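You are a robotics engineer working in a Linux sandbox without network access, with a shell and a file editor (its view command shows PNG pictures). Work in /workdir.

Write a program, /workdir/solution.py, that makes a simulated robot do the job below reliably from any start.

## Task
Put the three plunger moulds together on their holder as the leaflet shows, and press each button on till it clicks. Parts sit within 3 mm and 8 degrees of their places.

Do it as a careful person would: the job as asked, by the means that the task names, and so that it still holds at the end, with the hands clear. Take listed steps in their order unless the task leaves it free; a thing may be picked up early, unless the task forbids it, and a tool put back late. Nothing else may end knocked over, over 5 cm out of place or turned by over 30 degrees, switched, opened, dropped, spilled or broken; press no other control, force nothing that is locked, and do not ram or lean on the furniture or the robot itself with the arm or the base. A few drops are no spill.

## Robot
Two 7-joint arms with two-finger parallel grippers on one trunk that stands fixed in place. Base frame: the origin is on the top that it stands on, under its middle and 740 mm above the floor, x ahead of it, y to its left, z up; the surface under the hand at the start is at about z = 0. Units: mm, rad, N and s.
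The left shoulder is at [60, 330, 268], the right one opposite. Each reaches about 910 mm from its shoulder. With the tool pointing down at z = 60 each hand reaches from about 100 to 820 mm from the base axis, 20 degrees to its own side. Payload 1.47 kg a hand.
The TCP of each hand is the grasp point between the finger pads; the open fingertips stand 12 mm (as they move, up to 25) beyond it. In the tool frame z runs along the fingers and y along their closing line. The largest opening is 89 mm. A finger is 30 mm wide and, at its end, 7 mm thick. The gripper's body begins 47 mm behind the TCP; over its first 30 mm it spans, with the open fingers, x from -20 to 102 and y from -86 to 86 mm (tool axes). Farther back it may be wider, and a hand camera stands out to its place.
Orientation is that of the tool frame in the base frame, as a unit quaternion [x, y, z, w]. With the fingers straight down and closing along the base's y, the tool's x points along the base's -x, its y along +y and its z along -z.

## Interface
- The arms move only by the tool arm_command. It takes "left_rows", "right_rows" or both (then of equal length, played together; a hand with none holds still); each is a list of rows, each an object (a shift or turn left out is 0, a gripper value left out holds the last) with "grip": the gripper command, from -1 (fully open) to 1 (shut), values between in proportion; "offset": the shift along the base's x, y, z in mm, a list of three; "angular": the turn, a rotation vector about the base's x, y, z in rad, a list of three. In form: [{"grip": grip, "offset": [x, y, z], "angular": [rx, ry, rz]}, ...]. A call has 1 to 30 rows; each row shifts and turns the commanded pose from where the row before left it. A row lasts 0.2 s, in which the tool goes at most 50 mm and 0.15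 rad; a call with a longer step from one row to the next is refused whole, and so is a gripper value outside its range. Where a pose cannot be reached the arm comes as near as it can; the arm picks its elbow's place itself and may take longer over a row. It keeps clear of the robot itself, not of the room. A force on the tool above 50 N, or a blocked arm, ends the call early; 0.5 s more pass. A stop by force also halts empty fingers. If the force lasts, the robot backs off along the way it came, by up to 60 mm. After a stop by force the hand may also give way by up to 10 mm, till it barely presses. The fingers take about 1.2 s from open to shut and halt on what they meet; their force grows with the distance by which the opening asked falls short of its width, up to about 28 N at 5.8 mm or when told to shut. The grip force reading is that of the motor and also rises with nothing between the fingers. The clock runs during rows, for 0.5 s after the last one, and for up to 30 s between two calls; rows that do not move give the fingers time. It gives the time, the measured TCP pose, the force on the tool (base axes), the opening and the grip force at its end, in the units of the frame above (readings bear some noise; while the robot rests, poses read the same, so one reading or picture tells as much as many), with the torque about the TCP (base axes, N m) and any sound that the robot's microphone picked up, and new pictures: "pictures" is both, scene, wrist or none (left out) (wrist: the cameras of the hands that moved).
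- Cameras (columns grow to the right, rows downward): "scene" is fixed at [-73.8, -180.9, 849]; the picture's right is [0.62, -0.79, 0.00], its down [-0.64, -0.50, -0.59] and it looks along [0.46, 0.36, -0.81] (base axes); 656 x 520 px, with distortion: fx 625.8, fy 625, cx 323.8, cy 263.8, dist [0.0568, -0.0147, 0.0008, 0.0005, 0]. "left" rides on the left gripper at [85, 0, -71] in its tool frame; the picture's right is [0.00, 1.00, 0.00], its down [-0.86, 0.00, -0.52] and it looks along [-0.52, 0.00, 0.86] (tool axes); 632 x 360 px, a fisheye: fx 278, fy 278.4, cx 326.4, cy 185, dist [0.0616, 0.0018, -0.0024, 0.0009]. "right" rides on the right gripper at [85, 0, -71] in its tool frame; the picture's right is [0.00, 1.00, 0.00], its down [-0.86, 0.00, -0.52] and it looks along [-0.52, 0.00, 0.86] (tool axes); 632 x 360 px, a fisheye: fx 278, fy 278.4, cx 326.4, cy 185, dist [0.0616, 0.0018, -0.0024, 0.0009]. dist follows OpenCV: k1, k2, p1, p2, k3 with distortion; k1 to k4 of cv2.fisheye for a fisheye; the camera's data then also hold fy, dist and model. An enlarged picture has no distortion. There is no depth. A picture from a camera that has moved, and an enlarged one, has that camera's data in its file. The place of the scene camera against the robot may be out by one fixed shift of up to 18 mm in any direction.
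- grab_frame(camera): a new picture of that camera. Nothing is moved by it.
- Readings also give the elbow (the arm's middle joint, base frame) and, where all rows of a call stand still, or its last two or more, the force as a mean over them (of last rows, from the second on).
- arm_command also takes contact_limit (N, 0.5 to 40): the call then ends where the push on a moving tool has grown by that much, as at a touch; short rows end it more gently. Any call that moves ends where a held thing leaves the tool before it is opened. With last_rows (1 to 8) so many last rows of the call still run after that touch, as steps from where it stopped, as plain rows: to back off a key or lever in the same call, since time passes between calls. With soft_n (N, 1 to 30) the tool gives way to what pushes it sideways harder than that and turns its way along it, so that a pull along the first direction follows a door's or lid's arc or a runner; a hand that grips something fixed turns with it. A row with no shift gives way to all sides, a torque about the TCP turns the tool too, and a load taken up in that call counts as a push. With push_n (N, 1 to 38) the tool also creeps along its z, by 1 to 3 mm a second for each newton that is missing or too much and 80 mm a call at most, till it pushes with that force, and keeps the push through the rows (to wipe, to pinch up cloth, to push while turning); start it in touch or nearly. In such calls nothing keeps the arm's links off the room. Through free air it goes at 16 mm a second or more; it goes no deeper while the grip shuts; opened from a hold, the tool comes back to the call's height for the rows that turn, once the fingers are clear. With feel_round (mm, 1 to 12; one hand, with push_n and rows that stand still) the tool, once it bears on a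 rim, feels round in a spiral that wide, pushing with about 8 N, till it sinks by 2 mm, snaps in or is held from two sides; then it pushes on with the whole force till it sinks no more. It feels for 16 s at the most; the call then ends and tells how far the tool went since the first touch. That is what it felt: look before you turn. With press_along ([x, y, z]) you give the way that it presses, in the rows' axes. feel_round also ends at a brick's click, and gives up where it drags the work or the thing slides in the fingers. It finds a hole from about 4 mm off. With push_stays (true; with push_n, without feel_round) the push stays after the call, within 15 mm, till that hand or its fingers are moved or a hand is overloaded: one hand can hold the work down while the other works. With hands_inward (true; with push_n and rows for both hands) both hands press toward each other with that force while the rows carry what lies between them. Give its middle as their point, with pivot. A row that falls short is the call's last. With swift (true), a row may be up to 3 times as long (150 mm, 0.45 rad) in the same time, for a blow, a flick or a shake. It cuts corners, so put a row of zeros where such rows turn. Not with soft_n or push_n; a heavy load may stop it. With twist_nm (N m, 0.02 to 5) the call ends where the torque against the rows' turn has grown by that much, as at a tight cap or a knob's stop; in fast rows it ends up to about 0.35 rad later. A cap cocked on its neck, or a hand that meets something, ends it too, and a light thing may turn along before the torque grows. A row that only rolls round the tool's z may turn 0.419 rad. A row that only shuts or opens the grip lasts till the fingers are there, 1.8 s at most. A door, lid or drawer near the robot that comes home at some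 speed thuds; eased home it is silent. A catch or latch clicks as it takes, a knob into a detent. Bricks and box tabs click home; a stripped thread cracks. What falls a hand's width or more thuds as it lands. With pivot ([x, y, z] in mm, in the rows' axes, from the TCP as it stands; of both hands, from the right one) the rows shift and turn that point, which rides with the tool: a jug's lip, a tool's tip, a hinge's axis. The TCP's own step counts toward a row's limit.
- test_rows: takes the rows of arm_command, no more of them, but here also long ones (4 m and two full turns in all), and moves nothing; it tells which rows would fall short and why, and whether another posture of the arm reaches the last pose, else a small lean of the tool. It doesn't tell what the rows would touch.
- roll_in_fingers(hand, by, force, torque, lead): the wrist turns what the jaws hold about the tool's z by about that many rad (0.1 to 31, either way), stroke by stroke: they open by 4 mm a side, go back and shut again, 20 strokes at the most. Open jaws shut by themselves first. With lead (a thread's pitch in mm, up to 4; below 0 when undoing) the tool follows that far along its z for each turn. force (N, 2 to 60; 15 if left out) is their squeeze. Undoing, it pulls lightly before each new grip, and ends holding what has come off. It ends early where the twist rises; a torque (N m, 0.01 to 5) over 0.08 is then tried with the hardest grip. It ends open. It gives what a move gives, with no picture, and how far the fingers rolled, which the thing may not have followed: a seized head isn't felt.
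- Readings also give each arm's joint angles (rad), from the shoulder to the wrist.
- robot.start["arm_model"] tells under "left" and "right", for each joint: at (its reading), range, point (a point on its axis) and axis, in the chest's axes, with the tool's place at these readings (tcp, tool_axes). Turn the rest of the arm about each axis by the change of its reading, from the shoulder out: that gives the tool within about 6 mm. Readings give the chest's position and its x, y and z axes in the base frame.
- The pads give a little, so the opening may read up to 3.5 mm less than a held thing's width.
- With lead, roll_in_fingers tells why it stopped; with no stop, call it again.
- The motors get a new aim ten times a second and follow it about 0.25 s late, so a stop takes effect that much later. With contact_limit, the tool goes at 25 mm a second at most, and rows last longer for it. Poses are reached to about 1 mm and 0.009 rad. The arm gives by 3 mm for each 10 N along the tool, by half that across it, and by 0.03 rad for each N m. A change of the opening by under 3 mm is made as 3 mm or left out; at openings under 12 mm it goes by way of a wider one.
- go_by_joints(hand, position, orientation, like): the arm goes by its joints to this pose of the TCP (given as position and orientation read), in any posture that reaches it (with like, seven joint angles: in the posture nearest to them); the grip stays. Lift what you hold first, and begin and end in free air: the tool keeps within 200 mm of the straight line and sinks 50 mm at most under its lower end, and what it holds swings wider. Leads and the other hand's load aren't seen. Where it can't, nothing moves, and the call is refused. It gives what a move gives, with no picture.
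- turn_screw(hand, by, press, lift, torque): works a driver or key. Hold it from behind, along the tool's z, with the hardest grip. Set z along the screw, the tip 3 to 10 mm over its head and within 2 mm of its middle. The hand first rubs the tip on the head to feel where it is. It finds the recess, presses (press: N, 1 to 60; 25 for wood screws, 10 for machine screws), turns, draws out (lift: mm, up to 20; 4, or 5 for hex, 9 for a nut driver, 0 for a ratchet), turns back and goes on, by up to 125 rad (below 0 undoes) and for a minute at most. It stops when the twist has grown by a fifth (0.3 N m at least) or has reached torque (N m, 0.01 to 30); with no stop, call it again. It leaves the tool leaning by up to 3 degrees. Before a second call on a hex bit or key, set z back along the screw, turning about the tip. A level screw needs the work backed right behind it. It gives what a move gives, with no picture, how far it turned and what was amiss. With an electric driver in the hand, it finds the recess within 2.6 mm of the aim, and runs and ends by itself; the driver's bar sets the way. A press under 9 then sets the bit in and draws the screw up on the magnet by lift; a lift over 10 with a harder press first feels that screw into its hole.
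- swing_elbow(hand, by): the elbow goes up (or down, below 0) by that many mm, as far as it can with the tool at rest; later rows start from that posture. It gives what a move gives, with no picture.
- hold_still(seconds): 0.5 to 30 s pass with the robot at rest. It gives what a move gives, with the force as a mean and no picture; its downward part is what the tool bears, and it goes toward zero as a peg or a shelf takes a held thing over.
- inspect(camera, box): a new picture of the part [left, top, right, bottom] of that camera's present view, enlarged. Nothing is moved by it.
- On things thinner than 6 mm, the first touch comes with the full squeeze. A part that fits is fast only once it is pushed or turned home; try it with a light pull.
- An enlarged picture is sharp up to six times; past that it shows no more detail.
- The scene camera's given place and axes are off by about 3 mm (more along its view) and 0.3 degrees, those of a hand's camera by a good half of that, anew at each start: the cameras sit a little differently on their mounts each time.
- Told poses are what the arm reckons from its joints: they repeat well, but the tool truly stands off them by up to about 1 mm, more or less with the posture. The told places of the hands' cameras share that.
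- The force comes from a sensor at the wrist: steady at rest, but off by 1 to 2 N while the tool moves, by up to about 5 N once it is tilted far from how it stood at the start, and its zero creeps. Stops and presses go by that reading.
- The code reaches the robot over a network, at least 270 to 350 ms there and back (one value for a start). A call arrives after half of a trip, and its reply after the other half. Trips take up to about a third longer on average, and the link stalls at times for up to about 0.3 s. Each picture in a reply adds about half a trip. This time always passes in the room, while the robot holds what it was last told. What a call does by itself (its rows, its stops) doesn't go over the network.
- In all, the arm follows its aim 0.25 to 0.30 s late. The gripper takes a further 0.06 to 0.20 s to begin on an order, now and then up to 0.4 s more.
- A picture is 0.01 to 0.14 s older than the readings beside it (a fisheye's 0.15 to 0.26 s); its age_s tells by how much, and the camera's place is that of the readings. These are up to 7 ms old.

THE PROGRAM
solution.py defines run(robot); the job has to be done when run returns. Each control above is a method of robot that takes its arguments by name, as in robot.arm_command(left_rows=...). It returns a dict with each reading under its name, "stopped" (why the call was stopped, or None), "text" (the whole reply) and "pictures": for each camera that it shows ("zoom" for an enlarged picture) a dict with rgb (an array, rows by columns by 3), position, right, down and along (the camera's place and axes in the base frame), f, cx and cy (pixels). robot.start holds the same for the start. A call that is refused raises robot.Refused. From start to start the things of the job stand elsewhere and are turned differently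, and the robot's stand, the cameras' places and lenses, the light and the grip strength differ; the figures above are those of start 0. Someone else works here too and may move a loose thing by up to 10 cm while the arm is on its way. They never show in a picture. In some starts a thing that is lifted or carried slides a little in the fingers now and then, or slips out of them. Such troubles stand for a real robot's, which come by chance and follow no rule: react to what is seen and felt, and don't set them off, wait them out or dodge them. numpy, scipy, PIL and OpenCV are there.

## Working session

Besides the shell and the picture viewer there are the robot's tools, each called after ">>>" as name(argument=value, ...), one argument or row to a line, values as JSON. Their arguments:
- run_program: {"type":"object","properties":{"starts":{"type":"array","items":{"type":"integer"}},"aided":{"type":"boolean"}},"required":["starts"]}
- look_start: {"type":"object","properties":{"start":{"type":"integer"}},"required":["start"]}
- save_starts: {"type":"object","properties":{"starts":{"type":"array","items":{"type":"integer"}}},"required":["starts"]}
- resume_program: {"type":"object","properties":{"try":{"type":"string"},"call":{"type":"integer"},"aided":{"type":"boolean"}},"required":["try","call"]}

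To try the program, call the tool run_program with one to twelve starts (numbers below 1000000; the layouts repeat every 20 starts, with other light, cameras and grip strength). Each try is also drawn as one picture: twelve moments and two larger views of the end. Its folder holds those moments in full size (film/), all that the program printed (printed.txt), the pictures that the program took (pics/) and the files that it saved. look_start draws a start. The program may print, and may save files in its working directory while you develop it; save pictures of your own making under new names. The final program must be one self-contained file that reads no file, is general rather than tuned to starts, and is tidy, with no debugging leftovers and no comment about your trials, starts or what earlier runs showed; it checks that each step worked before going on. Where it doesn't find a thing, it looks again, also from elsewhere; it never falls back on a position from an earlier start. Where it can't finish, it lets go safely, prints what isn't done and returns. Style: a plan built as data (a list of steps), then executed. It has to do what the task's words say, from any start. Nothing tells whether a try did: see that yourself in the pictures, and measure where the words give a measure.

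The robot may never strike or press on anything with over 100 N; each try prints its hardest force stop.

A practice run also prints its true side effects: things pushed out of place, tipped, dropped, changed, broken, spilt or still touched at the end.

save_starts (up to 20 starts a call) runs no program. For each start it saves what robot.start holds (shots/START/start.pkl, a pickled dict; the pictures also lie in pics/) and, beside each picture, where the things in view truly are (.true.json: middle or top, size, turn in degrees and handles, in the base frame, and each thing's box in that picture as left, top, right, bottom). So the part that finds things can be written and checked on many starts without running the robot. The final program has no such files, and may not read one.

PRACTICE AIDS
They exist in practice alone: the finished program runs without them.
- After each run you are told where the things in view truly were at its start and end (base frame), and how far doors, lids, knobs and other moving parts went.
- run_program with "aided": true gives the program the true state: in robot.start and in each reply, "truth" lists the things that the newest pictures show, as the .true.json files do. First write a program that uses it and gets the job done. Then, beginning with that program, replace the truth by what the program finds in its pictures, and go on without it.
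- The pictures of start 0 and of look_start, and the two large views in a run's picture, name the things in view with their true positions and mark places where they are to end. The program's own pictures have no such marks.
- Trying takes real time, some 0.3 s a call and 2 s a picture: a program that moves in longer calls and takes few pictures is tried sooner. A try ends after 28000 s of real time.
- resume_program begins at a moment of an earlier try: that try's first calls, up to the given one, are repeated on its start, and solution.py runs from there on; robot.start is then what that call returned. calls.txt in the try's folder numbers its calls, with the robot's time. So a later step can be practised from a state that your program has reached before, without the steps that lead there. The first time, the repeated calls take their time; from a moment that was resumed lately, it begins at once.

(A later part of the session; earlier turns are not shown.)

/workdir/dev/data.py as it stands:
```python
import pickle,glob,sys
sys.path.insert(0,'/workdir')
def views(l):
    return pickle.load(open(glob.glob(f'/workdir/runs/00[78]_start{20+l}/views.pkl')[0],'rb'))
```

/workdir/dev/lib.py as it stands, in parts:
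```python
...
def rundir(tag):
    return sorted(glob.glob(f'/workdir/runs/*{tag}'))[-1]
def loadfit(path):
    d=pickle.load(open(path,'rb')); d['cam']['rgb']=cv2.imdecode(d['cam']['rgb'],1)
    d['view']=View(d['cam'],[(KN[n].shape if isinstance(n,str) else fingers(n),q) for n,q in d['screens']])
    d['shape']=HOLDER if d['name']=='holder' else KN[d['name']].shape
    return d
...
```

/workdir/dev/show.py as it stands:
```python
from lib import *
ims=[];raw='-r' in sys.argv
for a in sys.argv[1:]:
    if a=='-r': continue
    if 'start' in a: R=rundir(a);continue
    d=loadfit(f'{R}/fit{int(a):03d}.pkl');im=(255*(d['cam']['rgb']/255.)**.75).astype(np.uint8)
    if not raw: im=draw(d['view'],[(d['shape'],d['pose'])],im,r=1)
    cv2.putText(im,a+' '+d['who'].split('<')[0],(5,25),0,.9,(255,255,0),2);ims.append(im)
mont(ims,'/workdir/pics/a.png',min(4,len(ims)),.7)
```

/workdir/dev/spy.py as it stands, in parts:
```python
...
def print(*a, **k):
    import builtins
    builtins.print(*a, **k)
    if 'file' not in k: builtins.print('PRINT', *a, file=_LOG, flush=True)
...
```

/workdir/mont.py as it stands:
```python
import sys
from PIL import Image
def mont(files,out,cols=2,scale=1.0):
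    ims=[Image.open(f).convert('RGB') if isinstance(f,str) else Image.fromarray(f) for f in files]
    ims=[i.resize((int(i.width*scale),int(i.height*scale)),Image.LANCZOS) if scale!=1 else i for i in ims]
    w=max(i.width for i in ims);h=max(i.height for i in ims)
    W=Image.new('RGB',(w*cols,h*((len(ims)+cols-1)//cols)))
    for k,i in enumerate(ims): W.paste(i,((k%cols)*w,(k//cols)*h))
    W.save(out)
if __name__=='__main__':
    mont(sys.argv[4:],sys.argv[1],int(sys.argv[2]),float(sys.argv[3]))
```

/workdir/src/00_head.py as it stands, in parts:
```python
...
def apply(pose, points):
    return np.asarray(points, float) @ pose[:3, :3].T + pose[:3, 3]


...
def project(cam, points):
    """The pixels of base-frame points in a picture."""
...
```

>>> run_program(
  starts=[42,44,45,46],
  aided=true,
)

```text
start 42: the program ran to its end; ended at 390 s after 290 calls; force stops 0; side effects: none; picture: runs/010_start42/film.png
truly, at the start (base frame, mm): round stamp middle [410.0, 32.0, 32.0], turned 78.0 degrees; round mould cup middle [261.0, -102.0, 15.0], turned 163.0 degrees; mould spring middle [182.0, 116.0, 10.0], turned 5.0 degrees; square stamp middle [439.0, 99.0, 32.0], turned 84.0 degrees; square mould cup middle [234.0, 87.0, 15.0], turned 110.0 degrees; mould spring middle [334.0, 223.0, 10.0], turned -122.0 degrees; hexagon stamp middle [281.0, 240.0, 32.0], turned -158.0 degrees; hexagon mould cup middle [220.0, -40.0, 15.0], turned -83.0 degrees; mould spring middle [340.0, 262.0, 10.0], turned -71.0 degrees; mould button middle [393.0, 181.0, 8.0], turned 59.0 degrees; mould button middle [470.0, -47.0, 8.0], turned 70.0 degrees; mould button middle [484.0, -242.0, 8.0], turned 124.0 degrees; leaflet middle [624.0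, 31.0, 133.0], turned -90.0 degrees; press barrel middle [433.0, -340.0, 44.0], turned -90.0 degrees; press die middle [343.0, -290.0, 4.0], turned -90.0 degrees; press die middle [258.0, -290.0, 4.0], turned -90.0 degrees
truly, at the end (base frame, mm): round mould cup middle [344.0, 116.0, 30.0], turned 157.0 degrees; mould spring middle [345.0, 116.0, 55.0], turned 1.0 degrees; square mould cup middle [344.0, 39.0, 30.0], turned 90.0 degrees; mould spring middle [343.0, -37.0, 55.0], turned -130.0 degrees; hexagon stamp middle [343.0, -36.0, 42.0], turned -150.0 degrees; hexagon mould cup middle [343.0, -37.0, 30.0], turned -90.0 degrees; mould spring middle [344.0, 39.0, 55.0], turned -72.0 degrees; mould button middle [344.0, 116.0, 74.0], turned 55.0 degrees; mould button middle [343.0, -36.0, 74.0], turned 73.0 degrees; mould button middle [344.0, 40.0, 74.0], turned 123.0 degrees; press barrel middle [433.0, -340.0, 44.0], turned -90.0 degrees; leaflet middle [624.0, 31.0, 133.0], turned -90.0 degrees; press die middle [343.0, -365.0, 4.0], turned -90.0 degrees; press ring middle [253.0, -365.0, 11.0], turned -60.0 degrees; press die middle [343.0, -290.0, 4.0], turned -90.0 degrees; press piston middle [338.0, -605.0, 35.0], turned -90.0 degrees

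start 44: the program ran to its end; ended at 423 s after 290 calls; force stops 0; side effects: none; picture: runs/010_start44/film.png
truly, at the start (base frame, mm): round stamp middle [172.0, 42.0, 32.0], turned -52.0 degrees; round mould cup middle [356.0, -129.0, 15.0], turned 115.0 degrees; mould spring middle [424.0, 74.0, 10.0], turned 176.0 degrees; square stamp middle [295.0, 259.0, 32.0], turned -96.0 degrees; square mould cup middle [153.0, -200.0, 15.0], turned 72.0 degrees; mould spring middle [146.0, 104.0, 10.0], turned -9.0 degrees; hexagon stamp middle [109.0, 46.0, 32.0], turned 117.0 degrees; hexagon mould cup middle [215.0, 158.0, 15.0], turned -153.0 degrees; mould spring middle [144.0, -25.0, 10.0], turned 44.0 degrees; mould button middle [434.0, 116.0, 8.0], turned 128.0 degrees; mould button middle [374.0, 22.0, 8.0], turned -141.0 degrees; mould button middle [155.0, -123.0, 8.0], turned -157.0 degrees; leaflet middle [572.0, 40.0, 133.0], turned -90.0 degrees; press barrel middle [383.0, -340.0, 44.0], turned -90.0 degrees; press die middle [293.0, -290.0, 4.0], turned -90.0 degrees
truly, at the end (base frame, mm): round mould cup middle [293.0, 115.0, 30.0], turned 117.0 degrees; mould spring middle [294.0, 38.0, 55.0], turned 173.0 degrees; square stamp middle [294.0, 39.0, 42.0], turned -90.0 degrees; square mould cup middle [294.0, 39.0, 30.0], turned 0.0 degrees; mould spring middle [294.0, -38.0, 55.0], turned -11.0 degrees; hexagon stamp middle [293.0, -37.0, 42.0], turned 90.0 degrees; hexagon mould cup middle [294.0, -37.0, 30.0], turned 150.0 degrees; mould spring middle [293.0, 114.0, 55.0], turned 46.0 degrees; mould button middle [293.0, 115.0, 74.0], turned 174.0 degrees; mould button middle [294.0, 39.0, 74.0], turned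 -148.0 degrees; mould button middle [293.0, -37.0, 74.0], turned -162.0 degrees; press barrel middle [383.0, -340.0, 44.0], turned -90.0 degrees; leaflet middle [572.0, 40.0, 133.0], turned -90.0 degrees; press die middle [293.0, -365.0, 4.0], turned -90.0 degrees; leaflet middle [572.0, -490.0, 133.0], turned -90.0 degrees; press ring middle [203.0, -365.0, 11.0], turned -60.0 degrees

start 45: the program ran to its end; ended at 408 s after 287 calls; force stops 0; side effects: none; picture: runs/010_start45/film.png
truly, at the start (base frame, mm): round stamp middle [421.0, 129.0, 32.0], turned -99.0 degrees; round mould cup middle [250.0, 107.0, 15.0], turned 65.0 degrees; mould spring middle [425.0, -63.0, 10.0], turned -88.0 degrees; square stamp middle [400.0, 233.0, 32.0], turned -66.0 degrees; square mould cup middle [147.0, 79.0, 15.0], turned 58.0 degrees; mould spring middle [473.0, 147.0, 10.0], turned -103.0 degrees; hexagon stamp middle [180.0, 266.0, 32.0], turned 146.0 degrees; hexagon mould cup middle [218.0, -95.0, 15.0], turned -56.0 degrees; mould spring middle [320.0, 296.0, 10.0], turned 120.0 degrees; mould button middle [394.0, -142.0, 8.0], turned -94.0 degrees; mould button middle [407.0, -17.0, 8.0], turned -30.0 degrees; mould button middle [271.0, -9.0, 8.0], turned -108.0 degrees; leaflet middle [615.0, 35.0, 133.0], turned -90.0 degrees; press barrel middle [433.0, -340.0, 44.0], turned -90.0 degrees
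truly, at the end (base frame, mm): round mould cup middle [344.0, 115.0, 30.0], turned 58.0 degrees; mould spring middle [343.0, -37.0, 55.0], turned -113.0 degrees; square stamp middle [344.0, 39.0, 42.0], turned -90.0 degrees; square mould cup middle [344.0, 39.0, 30.0], turned 0.0 degrees; mould spring middle [344.0, 38.0, 55.0], turned -72.0 degrees; hexagon stamp middle [343.0, -36.0, 42.0], turned 89.0 degrees; hexagon mould cup middle [343.0, -37.0, 30.0], turned -31.0 degrees; mould spring middle [344.0, 115.0, 55.0], turned 114.0 degrees; mould button middle [344.0, 39.0, 74.0], turned -95.0 degrees; mould button middle [343.0, 116.0, 74.0], turned -20.0 degrees; mould button middle [343.0, -36.0, 74.0], turned -72.0 degrees; press barrel middle [433.0, -340.0, 44.0], turned -90.0 degrees; leaflet middle [615.0, 35.0, 133.0], turned -90.0 degrees; press die middle [343.0, -365.0, 4.0], turned -90.0 degrees; press ring middle [253.0, -365.0, 11.0], turned -60.0 degrees; press die middle [343.0, -290.0, 4.0], turned -90.0 degrees

start 46: the program ran to its end; ended at 452 s after 316 calls; force stops 0; side effects: none; picture: runs/010_start46/film.png
truly, at the start (base frame, mm): round stamp middle [423.0, 135.0, 32.0], turned -39.0 degrees; round mould cup middle [180.0, 25.0, 15.0], turned -74.0 degrees; mould spring middle [422.0, 59.0, 10.0], turned 109.0 degrees; square stamp middle [379.0, 308.0, 32.0], turned -101.0 degrees; square mould cup middle [446.0, -214.0, 15.0], turned 136.0 degrees; mould spring middle [366.0, -72.0, 10.0], turned 122.0 degrees; hexagon stamp middle [242.0, 16.0, 32.0], turned -164.0 degrees; hexagon mould cup middle [138.0, -96.0, 15.0], turned -111.0 degrees; mould spring middle [239.0, -56.0, 10.0], turned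 -142.0 degrees; mould button middle [293.0, 357.0, 8.0], turned 80.0 degrees; mould button middle [340.0, 248.0, 8.0], turned -115.0 degrees; mould button middle [415.0, 198.0, 8.0], turned 59.0 degrees; leaflet middle [621.0, 76.0, 133.0], turned -90.0 degrees; press die middle [343.0, -240.0, 4.0], turned -90.0 degrees; press barrel middle [433.0, -290.0, 44.0], turned -90.0 degrees; press die middle [258.0, -240.0, 4.0], turned -90.0 degrees
truly, at the end (base frame, mm): round mould cup middle [344.0, 165.0, 30.0], turned -75.0 degrees; mould spring middle [344.0, 165.0, 55.0], turned 112.0 degrees; square mould cup middle [343.0, 89.0, 30.0], turned 0.0 degrees; mould spring middle [343.0, 88.0, 55.0], turned 129.0 degrees; hexagon stamp middle [343.0, 13.0, 42.0], turned -150.0 degrees; hexagon mould cup middle [344.0, 13.0, 30.0], turned -90.0 degrees; mould spring middle [343.0, 13.0, 55.0], turned -149.0 degrees; mould button middle [343.0, 13.0, 74.0], turned 77.0 degrees; mould button middle [343.0, 89.0, 75.0], turned -171.0 degrees; mould button middle [343.0, 165.0, 74.0], turned 58.0 degrees; leaflet middle [621.0, 76.0, 133.0], turned -90.0 degrees; press barrel middle [433.0, -290.0, 44.0], turned -90.0 degrees; press piston middle [338.0, -555.0, 35.0], turned -90.0 degrees; press die middle [343.0, -315.0, 4.0], turned -90.0 degrees; press ring middle [253.0, -315.0, 11.0], turned -60.0 degrees; press die middle [343.0, -240.0, 4.0], turned -90.0 degrees
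button: the way there was blocked
```

```bash
cd /workdir && grep -v "survey\|engage\|recognise" runs/010_start42/log.txt | awk '/== button/{f=1} f' | cut -c1-900 | head -70
```

```text
== button [393.4 180.2   7.2]
#161 test ok
   grasp left (yaw -135 pitch 0) (yaw -142 pitch -0)
#162 t261 pick<assemble<run l [393.8 180.6  64.9] F [ 0.2 -0.1 -0.1] w 40.0 0.1   
#164 t262 pick<assemble<run l [392.8 179.7  65.4] F [ 0.2 -0.1  0. ] w 40.0 0.0   
#165 t265 pick<assemble<run l [393.  179.8  26.3] F [ 0.1  0.1 -0.2] w 40.0 0.0   
   fit048 pick button [391.6 178.6  -3.5   0.    0. ] moved [-1.  -0.9 -1.   0. ] s1.17 err [-1.4 -2.4 -3.5] yaw 1.0 mould button
#167 t267 set_jaws<pick<assemble l [393.1 179.7  26.6] F [ 0.1 -0.1 -0.3] w 23.7 27.7   
#168 t269 place<assemble<run l [343.6 116.4 110.7] F [0.2 0.  0. ] w 23.7 27.9   
   fit049 sight_held button [343.2 115.6  80.9  -7.    2. ] moved [ 1.1  0.2 -0.  -0. ] s1.02 err [-1.  -1.6 -3.1] yaw 1.0 mould button
   fit050 sight_holder holder [344.1  39.8  -0.2  90.    0. ] moved [ 1.1 -0.7  0.5  0.3] s0.62 
#171 t271 place<assemble<run l [345.7 117.1 112. ] F [0.3 0.  0. ] w 23.7 28.0   
#172 t273 place<assemble<run l [345.6 118.2  94.6] F [ 0.2 -0.4  0. ] w 23.7 27.5   
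#173 t274 place<assemble<run l [346.  117.1  94. ] F [ 0.  -0.1  0.7] w 23.7 28.5   
{'stopped': None, 'text': "time_s: 274.4\nleft_position: [346.0, 117.1, 94.0]\nleft_orientation: [0.945, 0.327, -0.015, 0.005]\nleft_contact_force: [0.0, -0.1, 0.7]\nleft_torque: [0.02, 0.05, 0.01]\nleft_grip_width: 23.7\nleft_gripper_force: 28.5\nleft_joint angles: [0.492, -0.138, 0.138, 2.621, 0.079, 0.667, 1.232]\nleft_elbow: [66.9, 318.1, 565.0]\nright_position: [330.3, -430.8, 330.1]\nright_orientation: [0.985, -0.175, 0.001, -0.001]\nright_contact_force: [-0.2, -0.1, 0.0]\nright_torque: [0.0, -0.03, -0.01]\nright_grip_width: 39.5\nright_gripper_force: 0.0\nright_joint angles: [0.379, -0.775, -0.485, 2.304, -0.332, 1.55, 0.375]\nright_elbow: [-90.3, -416.0, 509.9]\nleft joints allow a turn about the tool's z of: [4.363, -1.92]\nchest position: [-0.0, 0.2, 268.0]\nchest axes: [[1.0, 0.0, 0.0], [0.0, 1.0, 0.0], [0.0, 0.0, 1.0]]", 'time_s': 274.4, 'left_position': [346.0, 117.1, 94.0],
[('round stamp', [344.0, 117.0, 42.0]), ('round mould cup', [344.0, 116.0, 30.0]), ('mould spring', [344.0, 117.0, 55.0]), ('mould button', [346.0, 117.0, 75.0])]
#175 t276 place<assemble<run l [346.3 116.8  93.7] F [-0.6 -0.1  4. ] w 23.7 28.0   

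[('round stamp', [345.0, 117.0, 42.0]), ('round mould cup', [344.0, 116.0, 30.0]), ('mould spring', [344.0, 117.0, 55.0]), ('mould button', [346.0, 117.0, 75.0])]
#177 t278 place<assemble<run l [346.4 116.8  93.4] F [-0.9 -0.2  5.9] w 23.7 27.4   

[('round stamp', [345.0, 116.0, 42.0]), ('round mould cup', [344.0, 116.0, 30.0]), ('mould spring', [344.0, 117.0, 55.0]), ('mould button', [346.0, 117.0, 75.0])]
#179 t279 place<assemble<run l [346.3 116.8  92.4] F [-2.   0.3  7.4] w 23.7 27.9  {'heard': 'snap'} 

[('round stamp', [345.0, 116.0, 42.0]), ('round mould cup', [344.0, 116.0, 30.0]), ('mould spring', [345.0, 117.0, 55.0]), ('mould button', [346.0, 117.0, 74.0])]
#181 t281 place<assemble<run l [346.6 116.4  92.3] F [-3.   0.7 10.9] w 23.7 28.1   

[('round stamp', [345.0, 116.0, 42.0]), ('round mould cup', [344.0, 116.0, 30.0]), ('mould spring', [345.0, 117.0, 55.0]), ('mould button', [346.0, 116.0, 74.0])]
#183 t282 place<assemble<run l [346.8 116.4  92.2] F [-2.8  0.3 12.4] w 23.7 28.8   

[('round stamp', [345.0, 116.0, 42.0]), ('round mould cup', [345.0, 116.0, 30.0]), ('mould spring', [345.0, 117.0, 55.0]), ('mould button', [347.0, 116.0, 74.0])]
#185 t284 place<assemble<run l [347.7 116.3  92.2] F [-3.1  0.6 15.8] w 23.7 27.8   

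[('round stamp', [346.0, 116.0, 42.0]), ('round mould cup', [345.0, 116.0, 30.0]), ('mould spring', [346.0, 116.0, 55.0]), ('mould button', [347.0, 116.0, 74.0])]
#187 t286 place<assemble<run l [347.9 115.9  92.1] F [-3.1  1.5 18.2] w 23.7 27.7   

[('round stamp', [346.0, 116.0, 42.0]), ('round mould cup', [345.0, 116.0, 30.0]), ('mould spring', [346.0, 116.0, 55.0]), ('mould button', [348.0, 115.0, 74.0])]
#189 t287 place<assemble<run l [348.4 115.1  91.8] F [-3.2  1.6 20.1] w 23.9 27.9   

[('round stamp', [346.0, 115.0, 42.0]), ('round mould cup', [345.0, 116.0, 30.0]), ('mould spring', [346.0, 116.0, 55.0]), ('mould button', [348.0, 115.0, 74.0])]
#191 t289 place<assemble<run l [348.9 114.7  90.5] F [-2.6  1.4 19.8] w 23.9 28.0   

[('round stamp', [346.0, 115.0, 42.0]), ('round mould cup', [345.0, 116.0, 30.0]), ('mould spring', [346.0, 116.0, 55.0]), ('mould button', [348.0, 115.0, 74.0])]
#193 t290 place<assemble<run l [348.7 115.3  89.2] F [-3.2  1.4 21.2] w 23.7 27.5   

[('round stamp', [346.0, 116.0, 42.0]), ('round mould cup', [345.0, 116.0, 30.0]), ('mould spring', [346.0, 116.0, 55.0]), ('mould button', [348.0, 115.0, 74.0])]
#195 t292 place<assemble<run l [349.  115.   88.5] F [-3.5  1.5 23.4] w 23.7 28.1   

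[('round stamp', [346.0, 115.0, 42.0]), ('round mould cup', [345.0, 116.0, 30.0]), ('mould spring', [347.0, 116.0, 55.0]), ('mould button', [349.0, 115.0, 74.0])]
#197 t294 place<assemble<run l [349.4 114.7  87.9] F [-2.8  1.  24.4] w 23.7 27.9   

[('round stamp', [346.0, 115.0, 42.0]), ('round mould cup', [345.0, 115.0, 31.0]), ('mould spring', [347.0, 115.0, 56.0]), ('mould button', [349.0, 114.0, 74.0])]
#199 t295 place<assemble<run l [349.7 113.9  86.2] F [-2.8  1.  24.2] w 23.7 27.8   

[('round stamp', [346.0, 115.0, 42.0]), ('round mould cup', [345.0, 115.0, 31.0]), ('mould spring', [347.0, 115.0, 56.0]), ('mould button', [349.0, 114.0, 74.0])]
#201 t298 set_jaws<place<assemble l [349.5 114.1  86.6] F [ 0.2  0.  -0.3] w 36.4 0.0   
#202 t299 place<assemble<run l [345.7 117.9 105. ] F [ 0.4 -0.3  0. ] w 36.4 0.1   
   fit051 place button [342.1 114.7  62.2  -7.1   1.5] moved [-1.9 -1.1 -2.6 -0. ] s1.00 err [-1.7 -1.3 -3.8] yaw -2.1 mould button
== button [ 483.9 -242.2    7.1]
#204 test ok
   grasp left (yaw -240 pitch 25) (yaw -241 pitch 25)
#205 t304 pick<assemble<run l [ 482.4 -240.3   69.1] F [0.3 0.2 0.2] w 40.3 0.1   
#207 t306 pick<assemble<run l [ 482.  -240.    68.8] F [0. 0. 0.] w 40.3 0.1   
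#208 t308 pick<assemble<run l [ 482.6 -240.1   31.5] F [0.2 0.4 0.1] w 40.3 0.2   
   fit053 pick button [ 484.2 -241.5   -3.     0.     0. ] moved [-0.2  0.7 -1.6  0. ] s1.27 err [ 0.2  0.5 -3. ] yaw -4.0 mould button
#210 t310 set_jaws<pick<assemble l [ 482.4 -240.    31.1] F [0.4 0.3 0.1] w 23.9 27.1   
#211 t314 place<assemble<run l [341.3  42.5 113.8] F [ 0.2  0.1 -0.2] w 23.9 27.9   
   fit054 sight_held button [342.2  40.8  79.6  -0.5   1.3] moved [-0.7 -0.3  0.3  0. ] s1.01 err [ 0.3 -0.4 -3.4] yaw -3.5 mould button
   fit055 sight_holder holder [343.3  39.5  -0.2  90.1   0. ] moved [ 0.3 -1.   0.5  0.3] s0.69 
#214 t316 place<assemble<run l [341.7  41.9 116. ] F [ 0.   0.4 -0.2] w 23.9 27.9   
```

View /workdir/runs/010_start42/film.png

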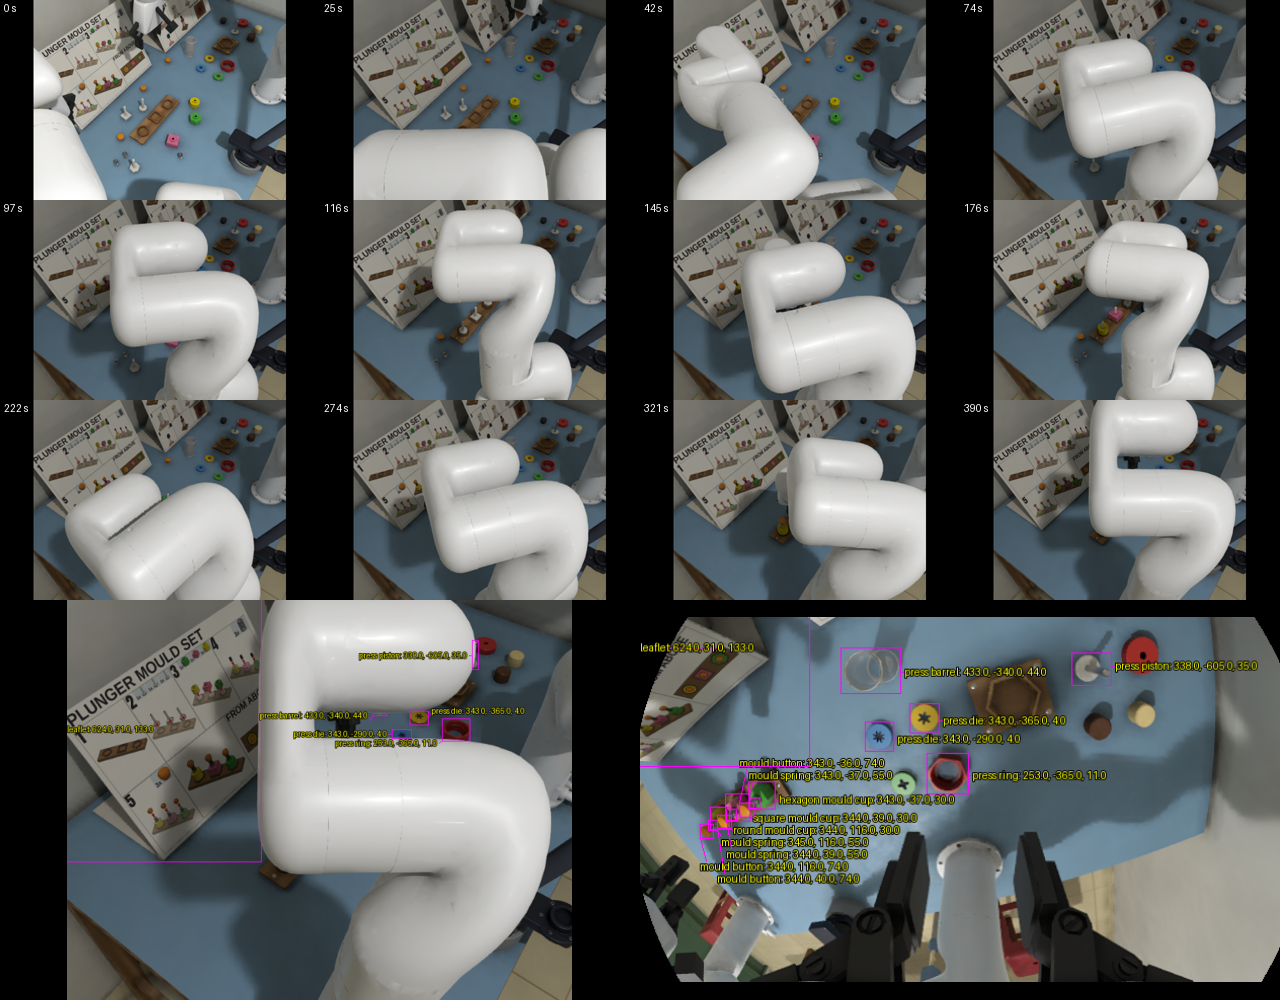

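```bash
cd /workdir && for s in 42 44 45 46; do echo == $s; grep  "^#" runs/010_start$s/log.txt | grep -B2 -A1 "heard" | cut -c1-160; done; grep -B6 -A6 PRINT runs/010_start46/log.txt | cut -c1-420; grep -m1 -o "'time_s': 274.4.*" runs/010_start42/log.txt | cut -c1-800
```

```text
== 42
#175 t276 place<assemble<run l [346.3 116.8  93.7] F [-0.6 -0.1  4. ] w 23.7 28.0   
#177 t278 place<assemble<run l [346.4 116.8  93.4] F [-0.9 -0.2  5.9] w 23.7 27.4   
#179 t279 place<assemble<run l [346.3 116.8  92.4] F [-2.   0.3  7.4] w 23.7 27.9  {'heard': 'snap'} 
#181 t281 place<assemble<run l [346.6 116.4  92.3] F [-3.   0.7 10.9] w 23.7 28.1   
--
#216 t319 place<assemble<run l [342.2  41.3  98.1] F [-0.3  0.7  2. ] w 23.9 27.8   
#218 t321 place<assemble<run l [342.4  41.3  97.7] F [-0.5  0.9  4.7] w 23.9 27.2   
#220 t322 place<assemble<run l [342.3  41.5  96.8] F [-0.1  2.3  5.8] w 23.9 28.1  {'heard': 'snap'} 
#222 t324 place<assemble<run l [342.7  41.2  96.7] F [-0.9  2.8  9.9] w 23.9 27.9   
--
#259 t363 place<assemble<run l [342.1 -37.1  93.3] F [1.1 0.3 2.5] w 23.7 27.7   
#261 t364 place<assemble<run l [342.3 -37.4  93.1] F [1.2 0.8 4.2] w 23.7 27.9   
#263 t366 place<assemble<run l [342.4 -37.4  92.2] F [1.  1.9 5.9] w 23.7 27.5  {'heard': 'snap'} 
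#265 t368 place<assemble<run l [342.6 -37.3  92.1] F [0.6 2.8 8.2] w 23.7 27.9   
== 44
#181 t307 place<assemble<run l [292.4 113.1  95. ] F [-0.2 -0.2  2.1] w 23.5 27.9   
#183 t309 place<assemble<run l [292.3 112.7  94.3] F [0.2 0.1 5.2] w 23.5 28.4   
#185 t311 place<assemble<run l [292.4 112.8  93.5] F [ 0.  -0.2  5.7] w 23.5 27.5  {'heard': 'snap'} 
#187 t312 place<assemble<run l [292.6 112.3  93.5] F [-0.7  0.9  9.6] w 23.5 28.2   
--
#215 t346 place<assemble<run l [296.8  37.2  93.4] F [-0.1  0.1  2.1] w 23.5 28.1   
#216 t347 place<assemble<run l [296.8  37.2  93. ] F [-1.   1.   4.9] w 23.5 27.7   
#218 t349 place<assemble<run l [297.1  36.9  92.1] F [-1.   1.5  6.6] w 23.5 28.5  {'heard': 'snap'} 
#220 t351 place<assemble<run l [297.3  36.6  92. ] F [-1.8  2.4 10.7] w 23.5 27.7   
--
#258 t392 place<assemble<run l [294.2 -36.7  92.8] F [-0.5  0.4  2.5] w 23.5 27.9   
#259 t393 place<assemble<run l [294.3 -36.9  92.4] F [-0.8  0.6  4.6] w 23.5 28.4   
#261 t395 place<assemble<run l [294.3 -37.   91.6] F [-1.   1.4  6.3] w 23.5 28.0  {'heard': 'snap'} 
#263 t397 place<assemble<run l [294.2 -37.   91.4] F [-1.5  1.3  9.5] w 23.5 27.1   
== 45
#170 t288 place<assemble<run l [343.3 116.6  94.7] F [ 0.1 -0.1  0.6] w 24.1 21.0   
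#172 t290 place<assemble<run l [343.8 116.3  94.3] F [-0.2  0.   2.4] w 24.1 21.0   
#174 t292 place<assemble<run l [344.1 116.4  93.3] F [0.1 0.8 4.5] w 24.1 21.1  {'heard': 'snap'} 
#176 t293 place<assemble<run l [344.  116.   92.8] F [-0.4  1.7  7.1] w 24.1 21.0   
--
#213 t334 place<assemble<run l [343.7  38.4  92.5] F [-0.5  0.7  3. ] w 23.8 21.4   
#215 t336 place<assemble<run l [344.   38.4  92.3] F [-0.5  1.1  4.6] w 23.8 20.5   
#217 t337 place<assemble<run l [344.2  38.2  91.3] F [-1.1  2.2  6.9] w 23.8 21.2  {'heard': 'snap'} 
#219 t339 place<assemble<run l [344.5  37.5  91.2] F [-0.8  2.4  8.8] w 23.8 20.4   
--
#256 t379 place<assemble<run l [342.4 -34.7  93.2] F [0.7 0.4 2. ] w 23.8 20.9   
#258 t381 place<assemble<run l [342.8 -34.7  92.8] F [1.  0.9 4.2] w 23.8 20.7   
#260 t383 place<assemble<run l [342.7 -34.8  91.8] F [1.5 1.  5. ] w 23.8 20.4  {'heard': 'snap'} 
#262 t384 place<assemble<run l [342.9 -34.7  91.7] F [1.4 0.7 6.2] w 23.8 20.7   
== 46
#173 t277 place<assemble<run l [343.8 164.4  93.9] F [-0.2  0.4  2.4] w 24.0 20.1   
#175 t279 place<assemble<run l [344.1 164.5  93.6] F [-0.6  0.6  5. ] w 24.0 19.5   
#177 t280 place<assemble<run l [344.5 164.4  92.6] F [-0.6  1.4  7.4] w 24.0 20.2  {'heard': 'snap'} 
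#179 t282 place<assemble<run l [344.7 164.1  92.5] F [-1.   1.6  9.7] w 24.0 19.8   
--
#285 t426 place<assemble<run l [343.9  12.2  94.1] F [-0.1  0.1  0.2] w 23.5 20.0   
#287 t427 place<assemble<run l [344.5  12.2  93.4] F [-0.7  0.3  3.4] w 23.5 20.2   
#289 t429 place<assemble<run l [345.1  11.7  92.5] F [-0.3  0.6  4.5] w 23.5 19.9  {'heard': 'snap'} 
#291 t430 place<assemble<run l [344.9  11.7  92.4] F [-0.4  0.6  6.1] w 23.5 20.0   
#202 t301 place<assemble<run l [343.3 164.5 104.8] F [0.  0.1 0.2] w 35.5 0.0   
   fit051 place button [340.7 165.2  61.7  -0.4   0.9] moved [-1.5  0.2 -1.4 -0. ] s1.10 err [-2.3  0.3 -4.3] yaw 1.6 mould button
== button [338.9 247.2   7.1]
#204 test ok
   grasp left (yaw -90 pitch 0) (yaw -145 pitch -0)
#205 t306 pick<assemble<run l [337.8 246.7  61. ] F [0.3 0.  0.4] w 39.5 0.1   
PRINT button: the way there was blocked
#206 t308 set_jaws<assemble<run l [337.7 246.8  61.1] F [0.3 0.  0.5] w 39.5 0.1   
#207 t309 assemble<run<run l [337.9 247.3 199.9] F [ 0.  -0.1  0.4] w 39.5 0.2   
#208 t312 engage<survey<assemble l [330.1 570.6 300.5] F [0.  0.1 0. ] w 39.5 0.0   
#209 t314 survey<assemble<run r [ 330.8 -430.2  330.1] F [-0.3  0.3  0.3] w 88.8 0.0   
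#210 t318 survey<assemble<run r [401.1 -99.3 230.7] F [-0.5  0.3  0.2] w 88.8 0.1   
#212 t321 survey<assemble<run r [321.4  79.1 230.8] F [-0.4 -0.1  0.5] w 88.8 0.1   
'time_s': 274.4, 'left_position': [346.0, 117.1, 94.0], 'left_orientation': [0.945, 0.327, -0.015, 0.005], 'left_contact_force': [0.0, -0.1, 0.7], 'left_torque': [0.02, 0.05, 0.01], 'left_grip_width': 23.7, 'left_gripper_force': 28.5, 'left_joint angles': [0.492, -0.138, 0.138, 2.621, 0.079, 0.667, 1.232], 'left_elbow': [66.9, 318.1, 565.0], "left joints allow a turn about the tool's z of": [4.363, -1.92], 'chest position': [-0.0, 0.2, 268.0], 'chest axes': [[1.0, 0.0, 0.0], [0.0, 1.0, 0.0], [0.0, 0.0, 1.0]]}
```

```bash
cd /workdir/dev && python show.py start42 47 48 49 51 52 53 54 56
```

```text
(no output)
```

View /workdir/pics/a.png

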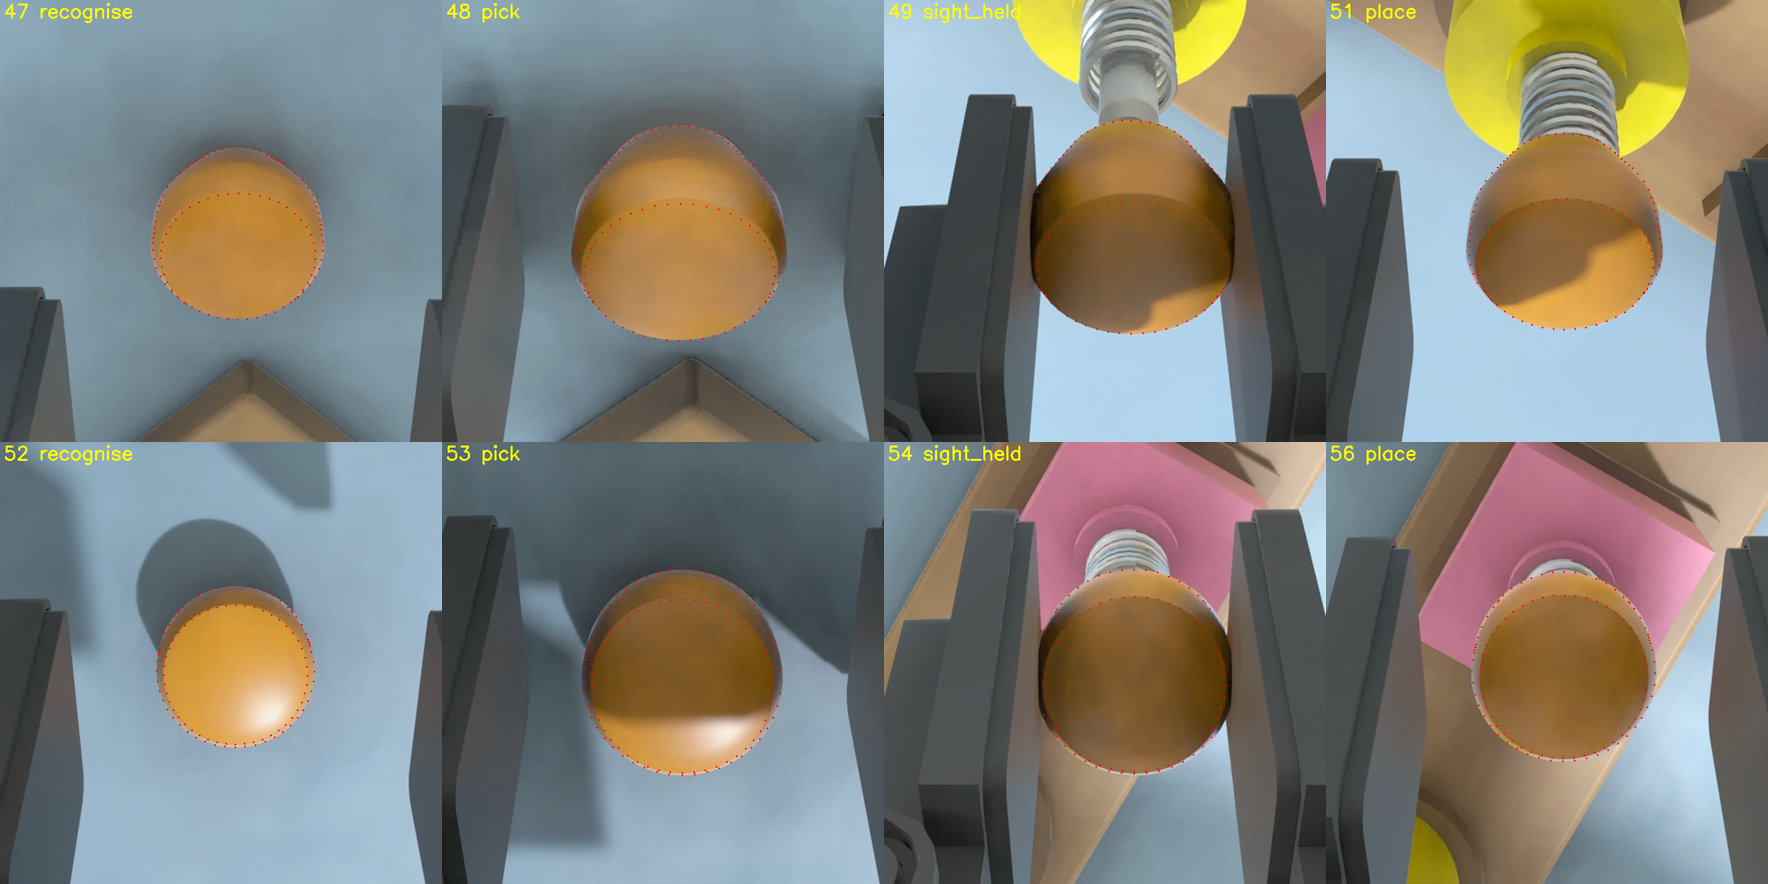

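```bash
cd /workdir && grep -h "fit0" runs/010_start4[2456]/log.txt | grep -v recognise | awk '{print}' | grep "sight_held" | cut -c1-150; cd dev; python - <<'E'
from lib import *
ims=[]
for r,n in (('start42',33),('start42',34),('start44',33),('start45',38)):
    d=loadfit(f'{rundir(r)}/fit{n:03d}.pkl'); print(d['name'],d['who'],d['cam']['rgb'].shape,d['cam']['f'])
    u=project(d['cam'],apply(d['pose'],[0,0,10]))[0].astype(int); im=d['cam']['rgb'][max(0,u[1]-130):u[1]+130,max(0,u[0]-100):u[0]+100]
    ims.append(cv2.resize((255*(im/255.)**.7).astype(np.uint8),(500,650),interpolation=cv2.INTER_CUBIC))
mont(ims,'/workdir/pics/a.png',4,1)
E
```

```text
   fit003 sight_held round stamp [343.  117.1  22.3  -6.7   0.8] moved [-0.3  0.  -0.1  0. ] s0.59 err [ 1.2 -1.3  0.3] yaw 12.3 round stamp
   fit008 sight_held square stamp [342.3  40.1  22.1  -0.5   0.5] moved [ 0.9 -0.9  0.7  0.3] s0.49 err [ 0.5 -1.   0.1] yaw -0.5 square stamp
   fit014 sight_held hexagon stamp [341.7 -36.1  22.1  29.8   0.1] moved [-0.3  0.3  0.5 -0.1] s0.51 err [ 0.8 -1.2  0.1] yaw -0.2 hexagon stamp
   fit019 sight_held round cup [343.2 116.1  81.8  -7.1   0.1] moved [-0.3 -1.4  0.1 -0. ] s0.84 err [ 0.2 -0.9 -0.2] yaw -13.1 round mould cup
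   fit024 sight_held square cup [343.2  40.5  81.6   0.2   0.1] moved [-0.   0.1  0.   0.4] s0.75 err [ 0.2 -0.4 -0.4] yaw 0.2 square mould cup
   fit029 sight_held hexagon cup [342.9 -35.   82.   30.    0.2] moved [-0.   0.3  0.1  0.5] s0.66 err [ 0.9 -1.  -0. ] yaw -0.0 hexagon mould cup
   fit034 sight_held spring [343.9 116.8  81.8  -6.6   4.3] moved [-0.1  0.3 -0.2  0.1] s0.62 err [ 1.3 -0.8  0.5] yaw -4.6 mould spring
   fit039 sight_held spring [342.7  39.8  82.8  -1.    3.9] moved [-0.1  1.3  0.4  0. ] s0.62 err [ 0.7 -1.9  1.5] yaw 11.0 mould spring
   fit044 sight_held spring [343.5 -36.5  83.3  -6.9   2.2] moved [-0.3 -0.4  0.7  0. ] s0.63 err [ 2.8 -1.7  2.1] yaw 1.1 mould spring
   fit049 sight_held button [343.2 115.6  80.9  -7.    2. ] moved [ 1.1  0.2 -0.  -0. ] s1.02 err [-1.  -1.6 -3.1] yaw 1.0 mould button
   fit054 sight_held button [342.2  40.8  79.6  -0.5   1.3] moved [-0.7 -0.3  0.3  0. ] s1.01 err [ 0.3 -0.4 -3.4] yaw -3.5 mould button
   fit059 sight_held button [342.5 -34.3  80.4   7.9   1.3] moved [-0.1  0.3 -0.5 -0. ] s0.96 err [ 1.4  1.5 -3.6] yaw -10.1 mould button
   fit003 sight_held round stamp [294.1 114.8  22.7   2.3   0.9] moved [0.9 0.2 0.9 0. ] s0.69 err [ 1.4 -1.6 -0.3] yaw -7.7 round stamp
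   fit008 sight_held square stamp [293.   38.7  22.   89.6   0.2] moved [ 1.1  1.7 -0.2  0.1] s0.54 err [ 1.1 -0.3 -0. ] yaw -0.4 square stamp
   fit014 sight_held hexagon stamp [293.5 -38.   22.6 -29.9   1. ] moved [ 0.1 -0.9  1.  -0.1] s0.59 err [ 2.1 -0.   0.6] yaw 0.1 hexagon stamp
   fit019 sight_held round cup [294.6 114.4  81.5   1.9   0.4] moved [2.1 0.9 0.3 0. ] s0.92 err [ 0.6 -0.6 -0.5] yaw 4.9 round mould cup
   fit024 sight_held square cup [294.1  40.1  80.9 -90.3   0.3] moved [ 0.9  0.1 -0.1 -0.2] s0.84 err [ 0.  -1.  -0.1] yaw -0.3 square mould cup
   fit029 sight_held hexagon cup [293.3 -36.8  80.8 -30.5   0.5] moved [ 1.1  0.8 -0.2 -0.1] s0.77 err [ 0.4 -0.7 -0.2] yaw 0.5 hexagon mould cup
   fit034 sight_held spring [294.8 114.5  82.7   2.1   1.4] moved [0.8 1.1 1.5 0. ] s0.68 err [ 2.  -0.6  1.4] yaw -14.9 mould spring
   fit039 sight_held spring [292.8  39.1  80.5  -6.5   2.8] moved [ 1.   1.5 -1.1 -0. ] s0.73 err [ 0.7 -0.3  0.3] yaw 0.5 mould spring
   fit044 sight_held spring [292.8 -37.4  81.4   1.9   1.8] moved [ 0.1  0.5 -0.2 -0. ] s0.65 err [-0.3 -0.7  0.2] yaw 9.9 mould spring
   fit049 sight_held button [293.3 115.3  80.   47.1   1.4] moved [ 1.8 -0.6 -0.9 -0. ] s1.13 err [ 1.2  1.2 -3. ] yaw -7.9 mould button
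   fit054 sight_held button [292.7  38.8  80.6  -6.5   2.7] moved [ 2.5 -0.1  0.8  0. ] s1.17 err [-0.6  1.1 -2.4] yaw -8.5 mould button
   fit059 sight_held button [293.1 -37.   80.3   2.    1.4] moved [ 0.6 -0.1  0.   0. ] s1.10 err [ 0.1  1.8 -3.7] yaw 8.0 mould button
   fit003 sight_held round stamp [342.2 113.1  22.1  -7.2   0.2] moved [-0.6 -1.5 -0.5  0. ] s0.54 err [ 0.3  0.2 -0.9] yaw 8.8 round stamp
   fit008 sight_held square stamp [342.5  38.   22.7  -0.1   0.8] moved [-0.1 -1.2  1.1 -0. ] s0.51 err [ 0.8 -0.4 -0.3] yaw -0.1 square stamp
   fit013 sight_held hexagon stamp [344.4 -37.   21.7 -32.8   0.4] moved [ 1.3  1.6 -0.7 -1.9] s0.65 err [ 1.6  1.1 -0.3] yaw 1.2 hexagon stamp
   fit018 sight_held round cup [343.1 113.8  81.5  -7.7   0.2] moved [-1.3 -0.6 -0.  -0. ] s0.80 err [ 0.  -0.2 -0.5] yaw -5.7 round mould cup
   fit023 sight_held square cup [342.6  37.7  81.5  -0.2   0.3] moved [-0.4 -0.  -0.4 -0.3] s0.77 err [ 0.5 -0.2 -0.5] yaw 0.8 square mould cup
   fit028 sight_held hexagon cup [342.6 -37.6  81.5  30.    0.1] moved [-1.5 -0.9 -0.4 -0. ] s0.66 err [ 0.6  0.5 -1.5] yaw -0.0 hexagon mould cup
   fit033 sight_held spring [342.1 114.   81.5  -7.1   4.5] moved [-0.8  0.5  0.8  0. ] s0.63 err [ 0.2 -1.7  1.2] yaw -2.1 mould spring
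   fit038 sight_held spring [342.5  39.2  80.7  29.1   4.5] moved [-0.8  1.2 -0.9 -0.1] s0.59 err [-0.9 -0.4 -0.6] yaw 12.1 mould spring
   fit043 sight_held spring [341.9 -38.8  83.  -22.2   1. ] moved [-1.3  0.8  1.3  0. ] s0.62 err [-0.2 -1.9  1.8] yaw 0.8 mould spring
   fit048 sight_held button [342.  114.   80.2   7.8   1.7] moved [ 0.5 -1.3  0.3  0. ] s1.07 err [-1.2 -0.  -3.8] yaw -0.2 mould button
   fit053 sight_held button [341.8  39.3  80.5  -1.1   0.3] moved [-0.3 -0.2 -0.5  0. ] s0.95 err [-0.3  2.3 -3.5] yaw 3.9 mould button
   fit058 sight_held button [344.3 -36.7  80.1  37.7   1.4] moved [ 0.8 -0.  -0.8 -0. ] s1.06 err [ 1.1  2.1 -3.9] yaw -12.3 mould button
   fit003 sight_held round stamp [342.3 164.4  22.9  -0.5   0.6] moved [0.8 0.  0.6 0. ] s0.62 err [-0.4 -0.7 -0.1] yaw 8.5 round stamp
   fit008 sight_held square stamp [342.4  88.9  22.2  -1.5   0.8] moved [-0.3 -1.2  1.1 -0.4] s0.54 err [-0.2 -1.2  0.2] yaw -0.5 square stamp
   fit014 sight_held hexagon stamp [342.3  12.5  21.5  30.3   0.4] moved [0.1 0.2 0.6 0.2] s0.52 err [-0.6 -0.7 -0.5] yaw 0.3 hexagon stamp
   fit019 sight_held round cup [342.2 164.2  81.3  -0.5   0. ] moved [-0.  -0.8  0.1 -0. ] s0.85 err [-0.8 -0.8 -0.7] yaw 14.5 round mould cup
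   fit024 sight_held square cup [342.2  85.6  80.1 -89.8   0.2] moved [-0.5 -0.9 -0.2  0.1] s0.77 err [-0.8 -0.4 -0.9] yaw 0.2 square mould cup
   fit029 sight_held hexagon cup [342.5  12.7  80.6  29.8   0.2] moved [-1.4 -0.4 -0.3  0.2] s0.69 err [-0.5 -0.3 -1.4] yaw -0.2 hexagon mould cup
   fit034 sight_held spring [343.  165.3  79.6   0.    1.2] moved [-0.3  0.6 -1.4  0. ] s0.57 err [ 0.1 -0.8 -0.6] yaw 10.0 mould spring
   fit039 sight_held spring [342.5  87.9  80.7   4.4   1.3] moved [-0.8  0.  -1.1  0. ] s0.61 err [-0.4 -1.3 -0.5] yaw -1.6 mould spring
   fit044 sight_held spring [343.9  10.7  82.9  -3.1   3.7] moved [ 0.  -0.3  1.   0. ] s0.65 err [ 0.2 -2.9  1.6] yaw -8.1 mould spring
   fit049 sight_held button [341.5 164.5  80.7   0.    2.6] moved [ 1.4 -1.6  1.6  0. ] s1.12 err [-2.8 -0.4 -3.4] yaw 1.0 mould button
   fit054 sight_held button [343.3  87.7  79.8 -55.1   2.2] moved [ 1.  -1.2  0.   0. ] s1.07 err [-2.  -2.5 -3.2] yaw -5.1 mould button
   fit059 sight_held button [342.   11.9  80.4  -3.3   3.6] moved [ 0.8 -0.9  0.7  0. ] s1.13 err [-2.4  0.2 -3.6] yaw 9.7 mould button
spring pick<assemble<run (632, 632, 3) 1509.7
spring sight_held<place<assemble (632, 632, 3) 1508.1
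spring pick<assemble<run (632, 632, 3) 1501.7
spring sight_held<place<assemble (632, 632, 3) 1506.5
```

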